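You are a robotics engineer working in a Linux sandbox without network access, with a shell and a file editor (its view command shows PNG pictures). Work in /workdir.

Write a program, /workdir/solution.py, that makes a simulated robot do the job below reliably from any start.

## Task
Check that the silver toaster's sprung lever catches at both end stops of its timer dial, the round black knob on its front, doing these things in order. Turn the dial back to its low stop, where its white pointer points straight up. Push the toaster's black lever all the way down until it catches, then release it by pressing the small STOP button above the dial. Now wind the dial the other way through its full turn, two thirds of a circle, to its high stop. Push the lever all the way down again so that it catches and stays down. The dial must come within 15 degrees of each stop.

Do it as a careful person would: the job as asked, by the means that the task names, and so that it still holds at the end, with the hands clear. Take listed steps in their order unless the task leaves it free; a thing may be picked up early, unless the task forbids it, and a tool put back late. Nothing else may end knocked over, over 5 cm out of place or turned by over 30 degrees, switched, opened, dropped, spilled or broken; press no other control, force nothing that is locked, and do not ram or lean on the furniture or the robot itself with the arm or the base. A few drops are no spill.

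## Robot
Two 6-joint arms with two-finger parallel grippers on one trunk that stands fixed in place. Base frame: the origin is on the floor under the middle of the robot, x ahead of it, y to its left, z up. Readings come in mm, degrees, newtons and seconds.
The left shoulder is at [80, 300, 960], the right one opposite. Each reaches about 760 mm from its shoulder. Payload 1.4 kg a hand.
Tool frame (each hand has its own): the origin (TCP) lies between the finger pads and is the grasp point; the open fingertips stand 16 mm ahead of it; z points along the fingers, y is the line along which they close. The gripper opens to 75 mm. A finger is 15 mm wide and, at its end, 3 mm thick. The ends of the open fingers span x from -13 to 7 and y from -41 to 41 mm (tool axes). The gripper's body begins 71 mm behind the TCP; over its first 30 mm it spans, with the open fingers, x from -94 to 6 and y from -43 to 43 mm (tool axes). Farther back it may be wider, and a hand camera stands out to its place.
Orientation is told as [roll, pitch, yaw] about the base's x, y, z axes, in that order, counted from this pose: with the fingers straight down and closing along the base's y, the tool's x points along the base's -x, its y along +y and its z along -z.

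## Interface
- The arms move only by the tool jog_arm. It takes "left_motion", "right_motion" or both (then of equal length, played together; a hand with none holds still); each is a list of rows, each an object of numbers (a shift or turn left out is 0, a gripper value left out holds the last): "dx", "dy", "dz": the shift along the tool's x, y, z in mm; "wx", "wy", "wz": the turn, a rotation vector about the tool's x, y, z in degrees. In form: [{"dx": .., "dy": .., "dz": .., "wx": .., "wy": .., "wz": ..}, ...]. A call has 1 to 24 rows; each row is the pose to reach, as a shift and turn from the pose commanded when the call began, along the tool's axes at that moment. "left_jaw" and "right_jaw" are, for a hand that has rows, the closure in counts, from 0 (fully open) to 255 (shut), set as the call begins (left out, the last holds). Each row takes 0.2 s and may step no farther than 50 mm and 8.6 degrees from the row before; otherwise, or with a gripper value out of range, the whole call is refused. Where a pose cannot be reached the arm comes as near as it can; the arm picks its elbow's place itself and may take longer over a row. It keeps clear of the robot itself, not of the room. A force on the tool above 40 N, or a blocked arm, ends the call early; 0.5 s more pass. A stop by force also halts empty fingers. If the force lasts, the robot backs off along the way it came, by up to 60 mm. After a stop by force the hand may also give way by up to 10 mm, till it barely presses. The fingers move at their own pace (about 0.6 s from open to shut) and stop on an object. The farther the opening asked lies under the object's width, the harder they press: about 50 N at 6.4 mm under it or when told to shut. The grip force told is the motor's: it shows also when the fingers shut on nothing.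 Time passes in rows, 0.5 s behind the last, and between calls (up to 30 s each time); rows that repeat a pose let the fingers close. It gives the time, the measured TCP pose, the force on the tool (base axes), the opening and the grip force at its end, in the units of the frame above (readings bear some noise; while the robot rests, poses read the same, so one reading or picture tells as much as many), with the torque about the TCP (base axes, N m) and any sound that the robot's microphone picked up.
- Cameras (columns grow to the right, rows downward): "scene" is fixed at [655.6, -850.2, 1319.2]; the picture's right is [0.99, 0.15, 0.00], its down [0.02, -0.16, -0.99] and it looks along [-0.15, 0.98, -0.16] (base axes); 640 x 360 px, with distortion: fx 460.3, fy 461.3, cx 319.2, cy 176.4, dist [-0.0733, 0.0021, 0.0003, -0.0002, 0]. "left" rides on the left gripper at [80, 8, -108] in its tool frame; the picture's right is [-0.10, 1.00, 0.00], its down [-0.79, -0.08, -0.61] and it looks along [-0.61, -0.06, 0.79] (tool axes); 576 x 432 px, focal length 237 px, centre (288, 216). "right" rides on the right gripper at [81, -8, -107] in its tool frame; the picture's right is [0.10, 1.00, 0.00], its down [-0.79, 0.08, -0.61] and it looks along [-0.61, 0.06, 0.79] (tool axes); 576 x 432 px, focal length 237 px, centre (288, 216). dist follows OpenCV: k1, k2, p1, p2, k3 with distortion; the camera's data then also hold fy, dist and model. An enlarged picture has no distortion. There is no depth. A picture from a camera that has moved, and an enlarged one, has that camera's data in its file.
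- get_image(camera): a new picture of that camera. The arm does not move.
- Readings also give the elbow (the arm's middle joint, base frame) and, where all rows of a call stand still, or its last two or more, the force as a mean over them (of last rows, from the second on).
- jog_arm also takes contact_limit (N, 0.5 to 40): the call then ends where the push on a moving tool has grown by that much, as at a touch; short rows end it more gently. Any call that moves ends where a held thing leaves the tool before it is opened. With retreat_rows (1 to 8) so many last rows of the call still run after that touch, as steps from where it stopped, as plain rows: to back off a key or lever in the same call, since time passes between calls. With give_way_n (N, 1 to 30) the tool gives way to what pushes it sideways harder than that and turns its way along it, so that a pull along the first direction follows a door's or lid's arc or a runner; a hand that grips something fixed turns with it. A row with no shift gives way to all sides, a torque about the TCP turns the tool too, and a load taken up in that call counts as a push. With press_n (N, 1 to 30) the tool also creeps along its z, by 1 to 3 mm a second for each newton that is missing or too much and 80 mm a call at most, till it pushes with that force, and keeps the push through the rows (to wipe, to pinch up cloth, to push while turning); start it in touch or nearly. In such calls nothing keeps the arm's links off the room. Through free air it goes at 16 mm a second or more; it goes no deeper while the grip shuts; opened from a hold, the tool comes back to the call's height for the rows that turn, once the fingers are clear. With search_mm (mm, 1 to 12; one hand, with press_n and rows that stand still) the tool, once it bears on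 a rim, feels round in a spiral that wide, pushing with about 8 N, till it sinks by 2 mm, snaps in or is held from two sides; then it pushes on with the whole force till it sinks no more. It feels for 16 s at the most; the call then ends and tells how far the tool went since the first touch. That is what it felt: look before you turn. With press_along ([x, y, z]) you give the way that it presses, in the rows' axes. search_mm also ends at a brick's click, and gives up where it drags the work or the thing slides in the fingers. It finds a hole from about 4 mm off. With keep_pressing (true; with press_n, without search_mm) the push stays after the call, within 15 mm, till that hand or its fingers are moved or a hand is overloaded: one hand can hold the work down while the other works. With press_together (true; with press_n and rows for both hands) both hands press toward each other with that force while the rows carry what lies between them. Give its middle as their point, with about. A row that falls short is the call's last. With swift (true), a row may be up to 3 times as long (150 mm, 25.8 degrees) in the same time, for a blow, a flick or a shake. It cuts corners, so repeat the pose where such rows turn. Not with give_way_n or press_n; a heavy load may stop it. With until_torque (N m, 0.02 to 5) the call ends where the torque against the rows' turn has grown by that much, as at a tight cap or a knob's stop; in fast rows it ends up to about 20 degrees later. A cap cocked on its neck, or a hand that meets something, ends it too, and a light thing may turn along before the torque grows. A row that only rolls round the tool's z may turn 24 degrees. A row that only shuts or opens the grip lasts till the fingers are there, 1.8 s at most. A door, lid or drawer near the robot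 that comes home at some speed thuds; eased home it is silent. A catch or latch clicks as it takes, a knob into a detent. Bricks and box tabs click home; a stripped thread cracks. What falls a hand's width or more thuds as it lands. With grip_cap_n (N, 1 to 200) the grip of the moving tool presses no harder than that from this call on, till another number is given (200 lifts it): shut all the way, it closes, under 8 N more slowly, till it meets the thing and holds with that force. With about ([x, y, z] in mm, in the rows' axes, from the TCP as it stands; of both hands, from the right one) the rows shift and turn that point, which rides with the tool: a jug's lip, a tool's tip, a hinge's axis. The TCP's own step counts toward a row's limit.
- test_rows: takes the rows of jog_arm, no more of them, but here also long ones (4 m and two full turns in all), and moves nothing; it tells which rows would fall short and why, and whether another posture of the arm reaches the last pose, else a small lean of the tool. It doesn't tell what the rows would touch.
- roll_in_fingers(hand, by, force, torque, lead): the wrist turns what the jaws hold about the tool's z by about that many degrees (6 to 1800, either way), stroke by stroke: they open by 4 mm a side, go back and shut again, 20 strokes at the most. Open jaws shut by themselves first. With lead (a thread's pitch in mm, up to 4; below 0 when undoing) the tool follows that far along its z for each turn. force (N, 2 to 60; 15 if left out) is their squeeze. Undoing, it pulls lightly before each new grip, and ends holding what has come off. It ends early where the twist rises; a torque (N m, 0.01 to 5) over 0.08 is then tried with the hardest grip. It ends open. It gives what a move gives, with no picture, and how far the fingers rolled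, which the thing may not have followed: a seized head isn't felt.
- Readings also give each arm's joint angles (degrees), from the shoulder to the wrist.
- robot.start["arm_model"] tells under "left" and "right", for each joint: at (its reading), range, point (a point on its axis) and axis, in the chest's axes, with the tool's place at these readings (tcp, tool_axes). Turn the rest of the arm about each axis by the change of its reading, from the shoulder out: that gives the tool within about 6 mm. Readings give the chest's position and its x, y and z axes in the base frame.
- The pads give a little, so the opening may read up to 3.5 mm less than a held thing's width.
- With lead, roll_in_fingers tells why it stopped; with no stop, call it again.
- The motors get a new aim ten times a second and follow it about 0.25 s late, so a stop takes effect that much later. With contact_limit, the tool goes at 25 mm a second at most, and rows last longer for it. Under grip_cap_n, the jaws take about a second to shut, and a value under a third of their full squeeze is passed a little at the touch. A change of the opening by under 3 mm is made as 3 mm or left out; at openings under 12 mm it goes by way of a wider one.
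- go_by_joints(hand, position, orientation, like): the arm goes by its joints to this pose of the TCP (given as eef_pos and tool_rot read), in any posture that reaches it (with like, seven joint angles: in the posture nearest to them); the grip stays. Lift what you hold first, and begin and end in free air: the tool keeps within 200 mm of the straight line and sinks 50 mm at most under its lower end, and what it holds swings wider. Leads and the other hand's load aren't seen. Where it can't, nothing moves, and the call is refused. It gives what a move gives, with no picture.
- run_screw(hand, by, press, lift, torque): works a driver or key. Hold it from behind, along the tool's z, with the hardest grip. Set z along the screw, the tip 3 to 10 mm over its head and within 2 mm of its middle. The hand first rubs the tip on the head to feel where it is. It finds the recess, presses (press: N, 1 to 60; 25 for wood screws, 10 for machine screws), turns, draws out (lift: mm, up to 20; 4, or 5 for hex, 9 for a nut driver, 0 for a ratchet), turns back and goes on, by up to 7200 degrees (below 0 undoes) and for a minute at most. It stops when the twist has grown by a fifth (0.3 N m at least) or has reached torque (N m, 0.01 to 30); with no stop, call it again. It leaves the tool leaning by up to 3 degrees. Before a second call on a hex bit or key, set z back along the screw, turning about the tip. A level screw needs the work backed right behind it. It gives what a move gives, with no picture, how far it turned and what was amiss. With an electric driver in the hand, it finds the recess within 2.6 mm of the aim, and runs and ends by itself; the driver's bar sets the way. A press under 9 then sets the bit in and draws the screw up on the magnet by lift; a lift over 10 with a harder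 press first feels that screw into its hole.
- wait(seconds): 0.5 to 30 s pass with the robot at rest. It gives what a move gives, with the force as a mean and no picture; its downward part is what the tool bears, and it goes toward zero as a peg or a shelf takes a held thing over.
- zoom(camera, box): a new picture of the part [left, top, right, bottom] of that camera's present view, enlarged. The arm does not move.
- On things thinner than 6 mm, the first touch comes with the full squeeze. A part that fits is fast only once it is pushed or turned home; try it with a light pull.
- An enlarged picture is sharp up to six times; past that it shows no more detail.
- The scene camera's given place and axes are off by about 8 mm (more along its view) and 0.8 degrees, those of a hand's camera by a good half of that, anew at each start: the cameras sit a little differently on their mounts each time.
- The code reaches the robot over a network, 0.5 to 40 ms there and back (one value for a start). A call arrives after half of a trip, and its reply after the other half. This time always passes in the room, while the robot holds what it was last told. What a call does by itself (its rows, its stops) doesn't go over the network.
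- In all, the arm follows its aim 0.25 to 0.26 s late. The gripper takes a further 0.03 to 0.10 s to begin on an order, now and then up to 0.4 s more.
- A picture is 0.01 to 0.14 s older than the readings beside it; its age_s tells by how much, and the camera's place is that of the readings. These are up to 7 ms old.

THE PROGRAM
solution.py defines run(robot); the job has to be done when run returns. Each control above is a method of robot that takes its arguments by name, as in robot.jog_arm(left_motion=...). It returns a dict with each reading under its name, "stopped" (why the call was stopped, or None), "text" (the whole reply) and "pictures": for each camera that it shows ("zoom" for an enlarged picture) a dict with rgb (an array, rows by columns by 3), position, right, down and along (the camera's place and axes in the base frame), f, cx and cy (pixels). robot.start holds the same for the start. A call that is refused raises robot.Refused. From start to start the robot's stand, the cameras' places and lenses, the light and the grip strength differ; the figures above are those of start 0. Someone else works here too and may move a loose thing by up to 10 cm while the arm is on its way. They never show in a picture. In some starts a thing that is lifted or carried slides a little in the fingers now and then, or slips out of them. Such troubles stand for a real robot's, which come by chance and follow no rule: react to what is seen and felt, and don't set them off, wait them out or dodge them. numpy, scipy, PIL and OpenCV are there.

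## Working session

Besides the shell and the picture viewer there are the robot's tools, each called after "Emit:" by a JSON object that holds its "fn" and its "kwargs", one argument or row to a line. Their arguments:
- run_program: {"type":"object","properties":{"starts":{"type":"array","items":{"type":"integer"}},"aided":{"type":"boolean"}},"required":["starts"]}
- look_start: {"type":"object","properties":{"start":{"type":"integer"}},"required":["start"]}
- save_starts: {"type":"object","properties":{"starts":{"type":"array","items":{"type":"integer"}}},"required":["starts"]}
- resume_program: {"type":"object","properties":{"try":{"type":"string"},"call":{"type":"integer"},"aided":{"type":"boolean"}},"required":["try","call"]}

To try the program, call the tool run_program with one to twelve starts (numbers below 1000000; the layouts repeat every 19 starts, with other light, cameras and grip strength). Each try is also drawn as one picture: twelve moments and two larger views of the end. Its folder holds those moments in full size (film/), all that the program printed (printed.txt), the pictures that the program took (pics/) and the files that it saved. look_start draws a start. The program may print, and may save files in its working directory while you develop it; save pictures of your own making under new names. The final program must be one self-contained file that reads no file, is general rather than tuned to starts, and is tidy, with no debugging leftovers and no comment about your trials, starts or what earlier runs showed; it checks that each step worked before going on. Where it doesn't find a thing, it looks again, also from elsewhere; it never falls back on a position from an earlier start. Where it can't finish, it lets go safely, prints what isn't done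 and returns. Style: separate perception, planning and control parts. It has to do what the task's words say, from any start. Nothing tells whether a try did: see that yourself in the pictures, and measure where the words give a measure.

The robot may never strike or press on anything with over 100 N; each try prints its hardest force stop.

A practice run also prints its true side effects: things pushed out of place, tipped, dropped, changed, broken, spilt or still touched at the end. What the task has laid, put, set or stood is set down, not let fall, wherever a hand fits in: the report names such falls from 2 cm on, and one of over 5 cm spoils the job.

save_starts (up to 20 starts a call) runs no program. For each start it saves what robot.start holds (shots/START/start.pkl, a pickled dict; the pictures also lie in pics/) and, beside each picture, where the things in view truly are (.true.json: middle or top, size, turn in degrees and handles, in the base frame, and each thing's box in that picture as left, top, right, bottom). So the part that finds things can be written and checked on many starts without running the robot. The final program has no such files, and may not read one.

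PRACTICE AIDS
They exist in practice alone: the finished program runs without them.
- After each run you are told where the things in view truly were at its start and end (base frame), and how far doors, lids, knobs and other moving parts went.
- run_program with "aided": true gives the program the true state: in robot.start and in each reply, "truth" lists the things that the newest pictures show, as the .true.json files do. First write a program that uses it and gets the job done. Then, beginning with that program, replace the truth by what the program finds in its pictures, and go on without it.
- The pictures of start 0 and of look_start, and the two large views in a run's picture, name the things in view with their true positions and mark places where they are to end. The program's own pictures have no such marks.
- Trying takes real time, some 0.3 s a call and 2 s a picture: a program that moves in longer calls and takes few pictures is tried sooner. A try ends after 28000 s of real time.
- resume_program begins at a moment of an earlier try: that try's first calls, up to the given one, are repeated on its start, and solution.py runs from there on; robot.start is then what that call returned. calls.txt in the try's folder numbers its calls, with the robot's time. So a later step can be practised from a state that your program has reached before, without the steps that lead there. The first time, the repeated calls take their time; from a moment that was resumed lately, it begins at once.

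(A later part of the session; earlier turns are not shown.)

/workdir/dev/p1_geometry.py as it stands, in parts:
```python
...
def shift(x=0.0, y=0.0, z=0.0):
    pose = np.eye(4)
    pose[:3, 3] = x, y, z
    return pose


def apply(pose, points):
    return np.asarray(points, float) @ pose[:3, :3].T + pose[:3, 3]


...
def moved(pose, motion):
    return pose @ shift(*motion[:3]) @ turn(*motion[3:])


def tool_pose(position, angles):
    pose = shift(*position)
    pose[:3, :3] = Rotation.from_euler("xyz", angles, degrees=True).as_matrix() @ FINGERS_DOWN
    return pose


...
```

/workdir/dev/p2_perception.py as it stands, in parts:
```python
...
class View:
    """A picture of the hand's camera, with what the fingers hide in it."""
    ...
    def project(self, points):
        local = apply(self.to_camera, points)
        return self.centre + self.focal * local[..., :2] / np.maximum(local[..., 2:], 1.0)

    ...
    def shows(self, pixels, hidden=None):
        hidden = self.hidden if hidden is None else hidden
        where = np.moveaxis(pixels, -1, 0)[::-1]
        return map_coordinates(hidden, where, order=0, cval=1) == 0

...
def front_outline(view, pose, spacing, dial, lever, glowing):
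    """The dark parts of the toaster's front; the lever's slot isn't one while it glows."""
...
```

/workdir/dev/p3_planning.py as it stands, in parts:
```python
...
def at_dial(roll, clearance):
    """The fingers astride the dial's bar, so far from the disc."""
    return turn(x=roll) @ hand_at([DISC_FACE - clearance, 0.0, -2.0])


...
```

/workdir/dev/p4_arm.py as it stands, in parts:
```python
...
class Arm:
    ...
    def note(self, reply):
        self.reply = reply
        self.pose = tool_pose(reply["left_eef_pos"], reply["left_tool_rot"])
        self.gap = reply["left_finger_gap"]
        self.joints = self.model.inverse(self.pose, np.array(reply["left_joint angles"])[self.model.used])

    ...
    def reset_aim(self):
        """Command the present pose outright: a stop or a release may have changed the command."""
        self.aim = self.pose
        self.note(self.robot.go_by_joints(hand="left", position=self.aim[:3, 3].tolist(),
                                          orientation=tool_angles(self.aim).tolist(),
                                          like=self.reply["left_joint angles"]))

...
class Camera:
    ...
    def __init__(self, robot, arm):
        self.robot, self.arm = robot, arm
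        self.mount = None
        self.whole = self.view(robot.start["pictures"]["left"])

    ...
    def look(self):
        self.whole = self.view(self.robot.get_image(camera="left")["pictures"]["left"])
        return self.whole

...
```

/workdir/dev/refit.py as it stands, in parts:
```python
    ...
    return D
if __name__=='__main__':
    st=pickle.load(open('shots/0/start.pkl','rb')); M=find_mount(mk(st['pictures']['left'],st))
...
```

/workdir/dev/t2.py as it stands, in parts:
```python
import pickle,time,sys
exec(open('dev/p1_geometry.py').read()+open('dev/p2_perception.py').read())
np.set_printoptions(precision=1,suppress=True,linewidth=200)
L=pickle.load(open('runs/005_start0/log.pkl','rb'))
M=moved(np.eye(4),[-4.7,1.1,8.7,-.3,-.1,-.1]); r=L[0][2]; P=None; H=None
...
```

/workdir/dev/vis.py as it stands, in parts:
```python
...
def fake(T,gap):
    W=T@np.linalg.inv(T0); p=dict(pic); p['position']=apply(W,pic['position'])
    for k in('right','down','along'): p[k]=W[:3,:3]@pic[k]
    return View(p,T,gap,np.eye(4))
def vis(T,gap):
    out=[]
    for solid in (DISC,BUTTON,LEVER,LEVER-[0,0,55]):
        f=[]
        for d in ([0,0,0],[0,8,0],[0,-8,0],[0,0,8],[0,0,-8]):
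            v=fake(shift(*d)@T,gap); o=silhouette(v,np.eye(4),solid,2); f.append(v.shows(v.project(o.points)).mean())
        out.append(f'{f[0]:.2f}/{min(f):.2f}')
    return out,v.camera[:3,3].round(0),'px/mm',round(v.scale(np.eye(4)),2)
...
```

```bash
cd /workdir && cut -c1-210 runs/006_start1/printed.txt; echo; cut -c1-210 runs/006_start0/printed.txt | sed -n 1,32p
```

```text
mount [-1.8  0.9 -0.5 -0.3 -0.1  0.2]
search [(0.9, 397), (0.9, 397), (0.9, 396), (0.54, 165), (0.48, 166), (0.42, 189)] [ 597.7   -6.5 1003.6   -2.9   -2.3    1.2]
8 18.2 find_toaster P [597.6 -12.9 996.9  -3.5  -3.1   1.9] 0.9 453 dial 99.4 lev 0.0 lead [-117.5   41.4  121.4] gap 0.0 lag [ 0.6 -1.5 -0.6] [0.2 0.  0.3]
10 20.1 find_toaster P [598.2 -10.2 995.2  -3.3  -3.5   1.8] 0.9 423 dial 98.8 lev 0.0 lead [-78.8  33.  115. ] gap 0.0 lag [ 3.6 -2.3  0.2] [-0.1 -0.3  0. ]
13 27.4 stroke:align P [577.9  -5.7 980.2  -4.4  -3.1   1. ] 0.97 463 dial None lev 0.0 lead [-21.   -2.4  14.7] gap 32.0 lag [ 3.2 -3.6 -2.1] [-0.4 -0.4 -0.9]
15 29.0 stroke:align P [576.7  -3.9 982.9  -4.6  -3.5   1.1] 0.93 531 dial 99.5 lev 0.0 lead [-37.8   0.9 -11. ] gap 32.0 lag [-1.5 -0.6  8.8] [-1.3 -0.9 -0.7]
17 30.6 stroke:align P [578.   -3.7 983.2  -4.6  -3.5   1.1] 0.94 499 dial 99.5 lev 0.0 lead [-39.7   2.6  -0.2] gap 32.0 lag [-0.7 -0.2  6.8] [-0.6 -0.6 -0.4]
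19 32.2 stroke:align P [579.6  -2.2 980.8  -4.4  -3.5   1.3] 0.95 493 dial 99.2 lev 0.0 lead [-27.4  -0.8   4.9] gap 32.0 lag [ 2.5 -0.3 -4.5] [ 0.7  0.6 -0.2]
21 33.8 stroke:align P [578.9  -2.1 980.9  -4.5  -3.5   1.4] 0.95 511 dial 99.6 lev 0.0 lead [-25.8   2.8  -1.3] gap 32.0 lag [ 1.   0.8 -8.1] [ 0.5  0.6 -0.2]
23 35.6 stroke:align P [579.6  -2.4 980.5  -4.4  -3.7   1.3] 0.93 498 dial 99.2 lev 0.0 lead [-13.    1.1   2.2] gap 32.0 lag [ 2.9  0.3 -5.5] [ 0.4  0.5 -0.3]
25 37.2 stroke:align P [579.1  -2.4 980.9  -4.5  -3.6   1.3] 0.95 519 dial 99.4 lev 0.0 lead [-12.4   1.8  -1.6] gap 32.0 lag [ 1.7  1.4 -7.8] [ 0.9  0.5 -0. ]
31 48.1 stroke P [585.3  -3.3 992.2  -3.6  -3.6   1.7] 0.97 210 dial -1.9 lev None lead [-46.6   1.3 -15.5] gap 32.2 lag [ 0.1 -0.5  1.2] [-0.1 -0.   0. ]
34 53.6 turn_dial:inspect P [592.7  -7.4 997.1  -3.4  -3.4   0.7] 0.87 423 dial -0.5 lev -0.5 lead [-89.5  36.3 108.5] gap 0.0 lag [-1.9  1.4  8.9] [-0.3 -0.8  0.2]
36 55.8 latch_lever:align P [599.   -5.5 995.6  -2.7  -3.7   1.2] 0.93 426 dial 0.5 lev 0.0 lead [-46.3  74.8 135.5] gap 0.0 lag [ 2.4 -0.2 -2.8] [0.5 0.6 0. ]
38 57.7 latch_lever:align P [599.   -6.4 993.6  -2.5  -4.2   1.1] 0.98 399 dial None lev 0.0 lead [-10.3  75.6 132.4] gap 0.0 lag [ 2.2  0.6 -3.4] [0.5 0.6 0.2]
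41 64.0 latch_lever P [597.5  -8.1 996.   -2.2  -3.9   1.1] 0.94 262 dial None lev 55.0 lead [-20.6  77.3 132.8] gap 0.0 lag [-2.6  0.7 11.3] [-0.5 -0.7  0.3]
43 66.9 press_stop:align P [588.2  -7.6 990.9  -3.   -3.3   1.3] 0.81 253 dial -1.0 lev 54.5 lead [-33.1  -2.2  60.7] gap 0.0 lag [ 2.2 -3.1  0.2] [-0.4 -0.5  0.6]
45 68.3 press_stop:align P [588.   -7.  992.4  -3.3  -2.7   1.8] 0.87 238 dial -1.9 lev 54.0 lead [-42.3   0.7  54.9] gap 0.0 lag [-2.  -0.2  7.2] [-0.9 -0.5  0.3]
47 69.9 press_stop:align P [590.3  -5.6 989.6  -2.9  -3.3   1.4] 0.84 244 dial -0.5 lev 54.5 lead [-18.5  -0.4  59.9] gap 0.0 lag [ 2.3 -0.6 -2.5] [ 0.3  0.7 -0.2]
49 71.4 press_stop:align P [590.   -5.4 990.7  -3.1  -2.8   1.7] 0.91 255 dial -1.3 lev 54.0 lead [-16.8   0.1  57.1] gap 0.0 lag [-0.1  1.4  4.6] [-0.  -0.4 -0.4]
      ! 52 75.1 None ['heard: pop, click']
55 78.3 press_stop:inspect P [593.6  -6.5 996.2  -3.3  -3.4   0.9] 0.86 417 dial -0.3 lev -0.5 lead [-83.6  36.1 107.3] gap 0.0 lag [-2.3  2.9  1.7] [ 0.3  0.1 -0.1]
58 82.1 stroke:align P [586.3  -2.8 990.   -3.4  -3.3   0.9] 0.95 235 dial 0.3 lev None lead [-29.9  -4.8   4.2] gap 32.0 lag [ 3.5 -1.6 -1.5] [-0.4 -0.4 -0.2]
60 83.5 stroke:align P [585.5  -3.9 992.4  -3.6  -3.5   1.3] 0.91 214 dial -1.3 lev None lead [-37.9  -0.5  -6.2] gap 32.0 lag [-0.8 -0.8  9.1] [-1.1 -0.7  0. ]
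62 85.0 stroke:align P [586.4  -2.4 989.5  -3.4  -3.1   1.1] 0.94 234 dial 0.3 lev None lead [-26.5  -2.6   5.7] gap 32.0 lag [ 3.2  1.3 -5.8] [0.7 0.5 0.4]
64 86.4 stroke:align P [586.5  -2.6 990.   -3.5  -3.2   1.4] 0.9 232 dial -1.6 lev None lead [-26.1   0.8  -2.5] gap 32.0 lag [  0.1   1.7 -11.4] [ 0.9  1.1 -0.3]
66 88.3 stroke:align P [586.7  -2.8 989.3  -3.4  -3.2   1.2] 0.85 216 dial -0.7 lev None lead [-11.7  -0.8  -1.2] gap 32.0 lag [ 2.2  0.8 -4. ] [ 0.5  0.5 -0.4]
72 99.4 stroke P [574.7  -0.3 981.4  -4.5  -3.4   0.2] 0.94 492 dial 86.4 lev 0.0 lead [-25.8  -1.5   5.4] gap 31.9 lag [-0.1 -0.4  1. ] [-0.  -0.1 -0.1]
75 110.6 stroke:align P [581.2   3.7 995.2  -3.   -2.7  -0.3] 0.99 177 dial 88.4 lev None lead [-44.9  -4.8 -16.8] gap 31.9 lag [-0.5  0.8 -5.5] [-0.4  0.6 -0.2]
77 112.2 stroke:align P [583.    3.1 996.4  -3.2  -3.1   0.8] 0.99 159 dial 86.3 lev None lead [-38.4  -2.3   3.4] gap 31.9 lag [1.3 1.1 7.8] [-0.2 -0.6 -0.3]
79 113.6 stroke:align P [582.9   2.7 994.5  -3.1  -2.9   0.7] 1.0 172 dial 86.1 lev None lead [-24.8  -1.    0.6] gap 31.9 lag [ 3.1  0.9 -4.8] [0.2 0.8 0.4]
81 115.5 stroke:align P [582.1   2.3 993.9  -3.2  -2.6   0.1] 0.94 186 dial 87.0 lev None lead [-11.1  -2.    0.5] gap 31.9 lag [ 2.3  0.  -5.4] [ 0.   0.8 -0.5]
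88 130.0 stroke P [577.2   0.9 985.2  -4.   -4.   -0.3] 0.96 429 dial 241.0 lev 0.0 lead [-32.4   2.6   7.1] gap 32.4 lag [-0.1 -0.7  1.5] [-0.3 -0.1 -0.1]
91 137.1 turn_dial:inspect P [591.6  -0.7 997.2  -3.5  -3.3   0.2] 0.85 393 dial 240.7 lev -3.0 lead [-95.3  37.7 100.9] gap 0.0 lag [-1.3  2.2  2.2] [-0.5 -0.1  0.1]
93 139.4 latch_lever:align P [597.4  -1.5 995.6  -2.6  -3.9   0.5] 0.92 405 dial None lev 0.0 lead [-45.4  78.3 133.8] gap 0.0 lag [ 1.9 -0.1 -2. ] [ 0.7  0.6 -0.2]
95 141.3 latch_lever:align P [597.6  -2.3 993.3  -2.4  -4.1   0.4] 0.95 385 dial None lev 0.0 lead [-11.2  75.  132. ] gap 0.0 lag [ 2.1  1.5 -2.8] [ 0.8  0.5 -0.2]
98 147.5 latch_lever P [595.7  -4.6 995.6  -2.1  -3.9   0.2] 0.91 262 dial None lev 55.0 lead [-20.5  79.2 131.6] gap 0.0 lag [-2.6 -0.1 11.4] [-0.7 -0.9  0.1]
100 149.9 latch_and_leave:inspect P [590.6  -4.4 995.7  -3.1  -2.8   0.2] 0.67 229 dial 239.7 lev 57.5 lead [-77.   33.4 108.8] gap 0.0 lag [-2.1  0.7  4.8] [-0.7 -0.8  0.1]
Done: the lever caught at both end stops of the dial.

mount [-4.7  1.1  8.7 -0.3 -0.1 -0.1]
search [(0.95, 462), (0.95, 459), (0.88, 438), (0.46, 220), (0.4, 195), (0.4, 136)] [649.3  44.  967.2   3.    0.4  -1.1]
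8 18.2 find_toaster P [649.3  51.9 970.5   2.9   0.2  -2.1] 0.85 426 dial 99.5 lev -0.5 lead [-119.5   27.6  108.2] gap 0.0 lag [ 1.8 -0.9 -1.7] [ 0.7  0.5 -0.2]
10 20.0 find_toaster P [649.4  53.  970.5   2.9   0.3  -2.1] 0.87 411 dial 99.6 lev 0.5 lead [-81.2  34.9 109.9] gap 0.0 lag [ 2.5 -1.  -1.6] [ 0.4  0.2 -0.3]
13 26.7 stroke:align P [650.4  43.6 973.2   3.1   0.7  -1.3] 0.89 469 dial 98.0 lev 0.0 lead [-38.6  12.7  -0.1] gap 31.8 lag [-0.2 -2.1 -3.7] [0.3 0.1 0.3]
15 28.3 stroke:align P [650.8  43.3 974.1   3.1   1.   -1.2] 0.93 498 dial 99.0 lev 0.0 lead [-37.8   2.8  -0.2] gap 31.8 lag [-0.6 -1.5 -4.8] [0.2 0.7 0. ]
17 29.7 stroke:align P [652.4  46.7 974.5   3.    1.1  -0.8] 0.95 529 dial 99.0 lev 0.0 lead [-28.9  -3.6   0. ] gap 31.8 lag [ 2.8  1.8 -5. ] [0.2 0.7 0.1]
19 31.2 stroke:align P [652.1  46.8 975.    2.9   1.1  -0.8] 0.93 508 dial 99.3 lev 0.0 lead [-25.4   1.4   0. ] gap 31.8 lag [ 1.8  1.3 -0.5] [-0.1  0.1 -0.1]
21 33.2 stroke:align P [652.3  47.1 975.2   3.    1.2  -0.8] 0.91 505 dial 99.6 lev -0.5 lead [-12.3   1.9  -0.9] gap 31.8 lag [ 2.1  0.9 -4.3] [ 0.6  0.5 -0.3]
27 44.3 stroke P [649.5  45.4 972.8   2.9   0.   -1.5] 0.95 219 dial None lev None lead [-36.2   2.3  -2.2] gap 31.8 lag [ 0.5 -0.8  2.8] [-0.2 -0.3 -0. ]
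Trouble in turning the dial to its low stop: the dial's pointer doesn't show
search [(0.95, 432), (0.94, 429), (0.91, 420), (0.46, 226), (0.46, 222), (0.45, 217)] [646.8  45.6 967.3   3.   -0.2  -4.4]
37 60.1 find_toaster P [649.8  51.1 970.4   2.9   0.3  -2.1] 0.89 451 dial 0.8 lev 0.0 lead [-122.9   34.7  103.2] gap 0.0 lag [ 2.3 -0.4 -0.7] [ 0.4  0.2 -0.3]
39 62.0 find_toaster P [649.8  53.5 970.8   2.8   0.1  -1.9] 0.9 438 dial 0.5 lev 0.0 lead [-78.2  31.2 108.8] gap 0.0 lag [ 0.5  1.2 -1.4] [0.  0.2 0.4]
43 66.6 turn_dial:inspect P [649.2  53.3 971.4   2.8   0.1  -2. ] 0.89 435 dial 0.6 lev 0.0 lead [-77.8  34.2 109. ] gap 0.0 lag [-1.6  3.1  6.2] [-0.1 -0.9  0.1]
45 68.7 latch_lever:align P [648.9  56.3 968.4   3.   -0.1  -1.6] 0.96 417 dial None lev 0.0 lead [-40.5  73.  138.6] gap 0.0 lag [ 1.8  1.1 -2.6] [ 0.2  0.6 -0.1]
47 70.3 latch_lever:align P [649.1  57.  968.8   3.1  -0.5  -1.7] 0.98 382 dial None lev 0.0 lead [-12.2  74.8 132. ] gap 0.0 lag [ 2.8  0.8 -3.9] [0.2 0.5 0.1]
50 76.5 latch_lever P [647.7  54.8 968.7   3.7  -0.6  -1.5] 0.96 256 dial None lev 55.0 lead [-19.6  79.4 134. ] gap 0.0 lag [ 1.3 -2.4 -2.9] [0.2 0.3 0. ]
52 79.4 press_stop:align P [648.9  48.4 972.3   3.    0.6  -1.4] 0.8 238 dial -0.9 lev 55.0 lead [-43.9   6.5  53.1] gap 0.0 lag [ 0.  -2.8 -8.2] [0.4 0.4 0.4]
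54 80.8 press_stop:align P [649.5  48.4 972.8   2.9  -0.2  -2. ] 0.65 288 dial 0.0 lev 54.5 lead [-41.8  -1.   57.8] gap 0.0 lag [ 0.9 -2.2 -3.2] [0.1 0.2 0.3]
56 82.4 press_stop:align P [650.5  52.3 973.    3.1   0.5  -1.4] 0.86 244 dial -0.6 lev 55.0 lead [-18.8  -1.9  57.3] gap 0.0 lag [ 2.7 -0.9 -3.7] [ 0.2  0.2 -0.4]
58 83.8 press_stop:align P [650.6  52.8 972.8   3.1   0.5  -1.4] 0.85 246 dial -0.5 lev 54.5 lead [-16.   -0.7  59.2] gap 0.0 lag [ 1.8 -0.2 -4.8] [0.2 0.8 0.1]
      ! 60 86.3 None ['heard: pop, click']
63 89.4 press_stop:inspect P [649.5  53.5 971.3   2.9  -0.   -1.9] 0.84 408 dial 0.2 lev -0.5 lead [-77.8  33.2 112.5] gap 0.0 lag [-2.7  2.6  3.3] [0.  0.1 0. ]
66 93.3 stroke:align P [649.5  44.6 972.4   2.7  -0.1  -1.2] 0.89 186 dial -2.3 lev None lead [-39.1   8.1  -3.3] gap 31.8 lag [ 0.1 -1.7 -9. ] [ 0.5  0.3 -0.1]
68 94.7 stroke:align P [649.7  45.1 973.    2.8  -0.1  -1.3] 0.94 228 dial -1.4 lev None lead [-38.5  -0.   -3.9] gap 31.8 lag [ 1.  -2.9 -2.7] [-0.2  0.1  0.3]
70 96.1 stroke:align P [650.8  48.5 972.9   2.9   0.2  -1.3] 0.94 202 dial -1.1 lev None lead [-26.6  -4.3  -1.1] gap 31.8 lag [ 1.9  0.8 -4.7] [ 0.2  0.5 -0. ]
72 97.5 stroke:align P [650.7  48.5 974.    2.8   0.1  -1.2] 0.89 208 dial -1.9 lev None lead [-26.   -0.1  -3.7] gap 31.8 lag [-0.9  2.4  4.9] [-0.1 -0.2 -0.2]
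74 99.4 stroke:align P [650.5  49.2 972.9   2.8   0.2  -1.5] 0.85 198 dial -0.6 lev None lead [-11.9  -1.   -1.3] gap 31.8 lag [ 2.4  0.7 -3.7] [ 0.5  0.5 -0.1]
80 110.1 stroke P [650.5  43.6 973.9   3.1   0.8  -1.3] 0.9 471 dial 83.9 lev 0.0 lead [-38.7   7.4  -2.9] gap 31.8 lag [ 0.3 -0.2  2. ] [-0.3 -0.2  0.1]
83 121.2 stroke:align P [649.3  47.  971.5   2.1  -1.4  -1.3] 0.95 157 dial 86.6 lev None lead [-36.3  -4.8   2.9] gap 31.8 lag [-1.1  1.1 -6.5] [-0.   0.6  0.2]
85 122.7 stroke:align P [648.9  46.7 971.2   3.4  -1.3  -0.7] 0.98 184 dial 85.5 lev None lead [-25.8  -1.6  -0. ] gap 31.8 lag [2.8 0.5 0.5] [-0.4 -0.8 -0.1]
```

```bash
cd /workdir && cat > dev/show.py <<'E'
"""python3 dev/show.py run out.png cols idx...  : draws the fit of these calls (pose from printed.txt)"""
import pickle,sys,re
exec(open('dev/p1_geometry.py').read()+open('dev/p2_perception.py').read())
np.set_printoptions(precision=1,suppress=True,linewidth=200)
def load(run):
    L=pickle.load(open(run+'/log.pkl','rb')); txt=open(run+'/printed.txt').read()
    nums=lambda s:np.array(s.split(),float)
    m=re.search(r'mount \[(.*?)\]',txt); M=moved(np.eye(4),nums(m.group(1))) if m else np.eye(4)
    P={int(m.group(1)):(moved(np.eye(4),nums(m.group(3))),m.group(2),m.group(4),m.group(5)) for m in re.finditer(r'^(\d+) [\d.]+ (\S+) P \[(.*?)\].*?dial (\S+) lev (\S+)',txt,re.M)}
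    V={}; r=L[0][2]
    for i,(n,kw,x) in enumerate(L):
        if n in('jog_arm','go_by_joints','wait'): r=x
        if n in('get_image','zoom'): V[i]=(lambda x=x,r=r:View(list(x['pictures'].values())[0],tool_pose(r['left_eef_pos'],r['left_tool_rot']),r['left_finger_gap'],M))
    return V,P,L
def draw(v,P,dial,lever,glowing):
    im=v.rgb.astype(np.uint8).copy()
    for q in v.project(apply(P,front_outline(v,P,2.5,dial,lever,glowing).points)): cv2.circle(im,tuple(np.round(q*16).astype(int)),10,(0,255,0),-1,cv2.LINE_AA,4)
    return im
def sheet(ims,name,cols=3):
    ims=ims+[ims[0]*0]*(-len(ims)%cols)
    cv2.imwrite(name,np.vstack([np.hstack(ims[i:i+cols]) for i in range(0,len(ims),cols)])[...,::-1])
if __name__=='__main__':
    ims=[]
    for spec in sys.argv[3:]:
        run,idx=spec.split(':'); V,P,L=load('runs/'+run)
        for i in map(int,idx.split(',')):
            v=V[i]()
            if i in P:
                p,tag,d,l=P[i]; down=l!='None' and float(l)>30
                im=draw(v,p,None if d=='None' else float(d),55 if down else 0,down)
            else: im=v.rgb.astype(np.uint8).copy()
            im=cv2.resize(im,(576,432)); cv2.putText(im,f'{run[4:]} {i}',(5,20),0,.6,(255,0,0),2); ims.append(im)
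    sheet(ims,sys.argv[1],int(sys.argv[2]))
E
python3 dev/show.py pics/s.png 3 006_start0:99,106,108 006_start1:91,98,100 006_start2:80,90,101
```

```text
(no output)
```

View /workdir/pics/s.png

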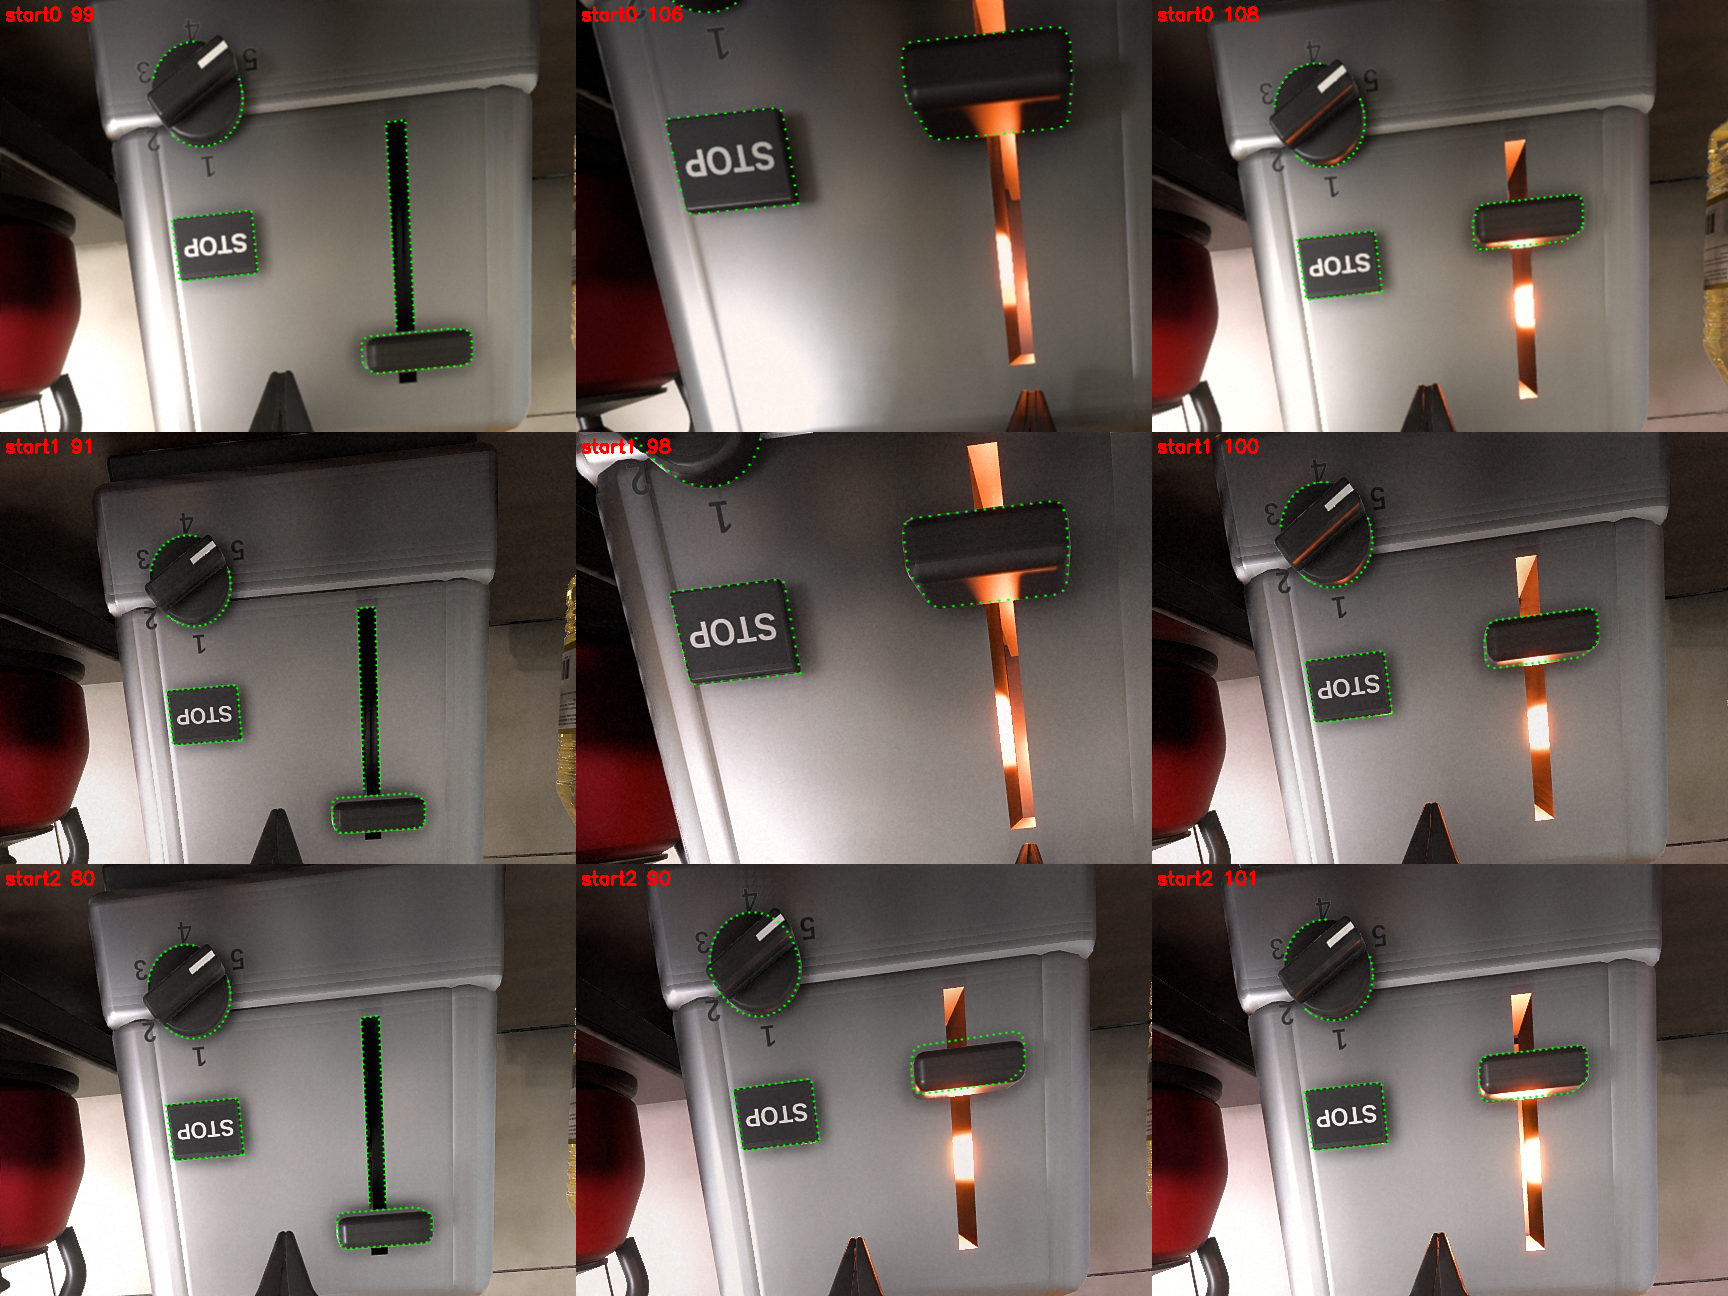

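```bash
cd /workdir && python3 dev/show.py pics/s.png 3 006_start0:27,54,83 006_start1:13,31,75 006_start2:64,70,77; sed -i 's/^for p in .*/for p in ([-80,35,110],[-80,20,85],[-80,10,85],[-100,20,85],[-80,20,90],[-80,0,85]):/' dev/vis.py; cat >> dev/vis.py <<'E'
print()
def length(T,gap):
    out=[]
    for d in ([0,0,0],[0,8,0],[0,-8,0],[0,0,8],[0,0,-8]):
        v=fake(shift(*d)@T,gap); o=front_outline(v,np.eye(4),2,0,0,False); out.append(2*v.shows(v.project(o.points)).sum())
    return out
for r in (-85,-48,-11,0,26,42,63,85):
    for gap in (0,32): print(r,gap,length(shift(z=15)@at_dial(r,45),gap),vis(shift(z=15)@at_dial(r,45),gap)[0])
E
python3 dev/vis.py | grep -v '^dial\|^button'
```

```text
[-80, 35, 110] 75 (['1.00/1.00', '1.00/1.00', '0.83/0.64', '1.00/1.00'], array([-226.,   42.,   75.]), 'px/mm', np.float64(1.15))
[-80, 35, 110] 0 (['1.00/1.00', '1.00/1.00', '1.00/1.00', '1.00/1.00'], array([-226.,   42.,   75.]), 'px/mm', np.float64(1.15))
[-80, 20, 85] 75 (['1.00/1.00', '1.00/1.00', '0.36/0.24', '1.00/1.00'], array([-226.,   27.,   50.]), 'px/mm', np.float64(1.13))
[-80, 20, 85] 0 (['1.00/1.00', '1.00/1.00', '1.00/1.00', '1.00/1.00'], array([-226.,   27.,   50.]), 'px/mm', np.float64(1.13))
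[-80, 10, 85] 75 (['1.00/1.00', '1.00/1.00', '0.27/0.18', '1.00/1.00'], array([-226.,   17.,   50.]), 'px/mm', np.float64(1.13))
[-80, 10, 85] 0 (['1.00/1.00', '1.00/1.00', '1.00/1.00', '1.00/1.00'], array([-226.,   17.,   50.]), 'px/mm', np.float64(1.13))
[-100, 20, 85] 75 (['1.00/1.00', '1.00/1.00', '0.43/0.29', '1.00/1.00'], array([-246.,   27.,   50.]), 'px/mm', np.float64(1.03))
[-100, 20, 85] 0 (['1.00/1.00', '1.00/1.00', '1.00/1.00', '1.00/1.00'], array([-246.,   27.,   50.]), 'px/mm', np.float64(1.03))
[-80, 20, 90] 75 (['1.00/1.00', '1.00/1.00', '0.36/0.36', '1.00/1.00'], array([-226.,   27.,   55.]), 'px/mm', np.float64(1.13))
[-80, 20, 90] 0 (['1.00/1.00', '1.00/1.00', '1.00/1.00', '1.00/1.00'], array([-226.,   27.,   55.]), 'px/mm', np.float64(1.13))
[-80, 0, 85] 75 (['1.00/1.00', '1.00/1.00', '0.27/0.12', '1.00/1.00'], array([-226.,    7.,   50.]), 'px/mm', np.float64(1.13))
[-80, 0, 85] 0 (['1.00/1.00', '1.00/1.00', '1.00/1.00', '1.00/1.00'], array([-226.,    7.,   50.]), 'px/mm', np.float64(1.13))
hover (['0.34/0.14', '1.00/1.00', '1.00/0.90', '1.00/1.00'], array([-157.,   82.,   96.]), 'px/mm', np.float64(1.73))
prehover (['0.59/0.42', '1.00/1.00', '1.00/1.00', '1.00/1.00'], array([-187.,   82.,  100.]), 'px/mm', np.float64(1.44))

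-85 0 [np.int64(190), np.int64(230), np.int64(150), np.int64(174), np.int64(212)] ['0.60/0.53', '0.87/0.73', '0.40/0.28', '0.00/0.00']
-85 32 [np.int64(166), np.int64(178), np.int64(132), np.int64(196), np.int64(166)] ['0.73/0.51', '0.40/0.24', '0.00/0.00', '0.46/0.05']
-48 0 [np.int64(110), np.int64(134), np.int64(84), np.int64(136), np.int64(92)] ['0.69/0.62', '0.36/0.09', '0.00/0.00', '0.00/0.00']
-48 32 [np.int64(234), np.int64(228), np.int64(258), np.int64(264), np.int64(220)] ['0.82/0.76', '0.28/0.13', '0.75/0.64', '0.28/0.12']
-11 0 [np.int64(228), np.int64(180), np.int64(254), np.int64(258), np.int64(190)] ['0.75/0.65', '0.00/0.00', '0.28/0.00', '1.00/0.93']
-11 32 [np.int64(202), np.int64(186), np.int64(224), np.int64(236), np.int64(186)] ['0.89/0.85', '0.77/0.62', '0.00/0.00', '0.39/0.23']
0 0 [np.int64(302), np.int64(284), np.int64(314), np.int64(324), np.int64(288)] ['0.75/0.67', '0.00/0.00', '0.65/0.49', '1.00/1.00']
0 32 [np.int64(272), np.int64(228), np.int64(244), np.int64(286), np.int64(252)] ['0.98/0.85', '0.96/0.64', '0.00/0.00', '0.74/0.59']
26 0 [np.int64(392), np.int64(350), np.int64(410), np.int64(402), np.int64(382)] ['0.73/0.65', '0.28/0.00', '1.00/1.00', '1.00/1.00']
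26 32 [np.int64(416), np.int64(388), np.int64(414), np.int64(428), np.int64(422)] ['0.93/0.78', '0.46/0.33', '1.00/0.80', '1.00/1.00']
42 0 [np.int64(426), np.int64(396), np.int64(446), np.int64(426), np.int64(424)] ['0.71/0.60', '0.47/0.33', '1.00/1.00', '1.00/1.00']
42 32 [np.int64(400), np.int64(402), np.int64(402), np.int64(416), np.int64(396)] ['0.84/0.75', '0.24/0.07', '1.00/1.00', '1.00/1.00']
63 0 [np.int64(464), np.int64(432), np.int64(498), np.int64(466), np.int64(480)] ['0.60/0.49', '0.75/0.61', '1.00/1.00', '1.00/1.00']
63 32 [np.int64(420), np.int64(390), np.int64(448), np.int64(418), np.int64(440)] ['0.76/0.65', '0.29/0.07', '1.00/1.00', '1.00/1.00']
85 0 [np.int64(504), np.int64(482), np.int64(516), np.int64(500), np.int64(510)] ['0.51/0.38', '1.00/0.95', '1.00/1.00', '1.00/1.00']
85 32 [np.int64(472), np.int64(440), np.int64(492), np.int64(448), np.int64(502)] ['0.69/0.62', '0.55/0.41', '1.00/1.00', '1.00/1.00']
```

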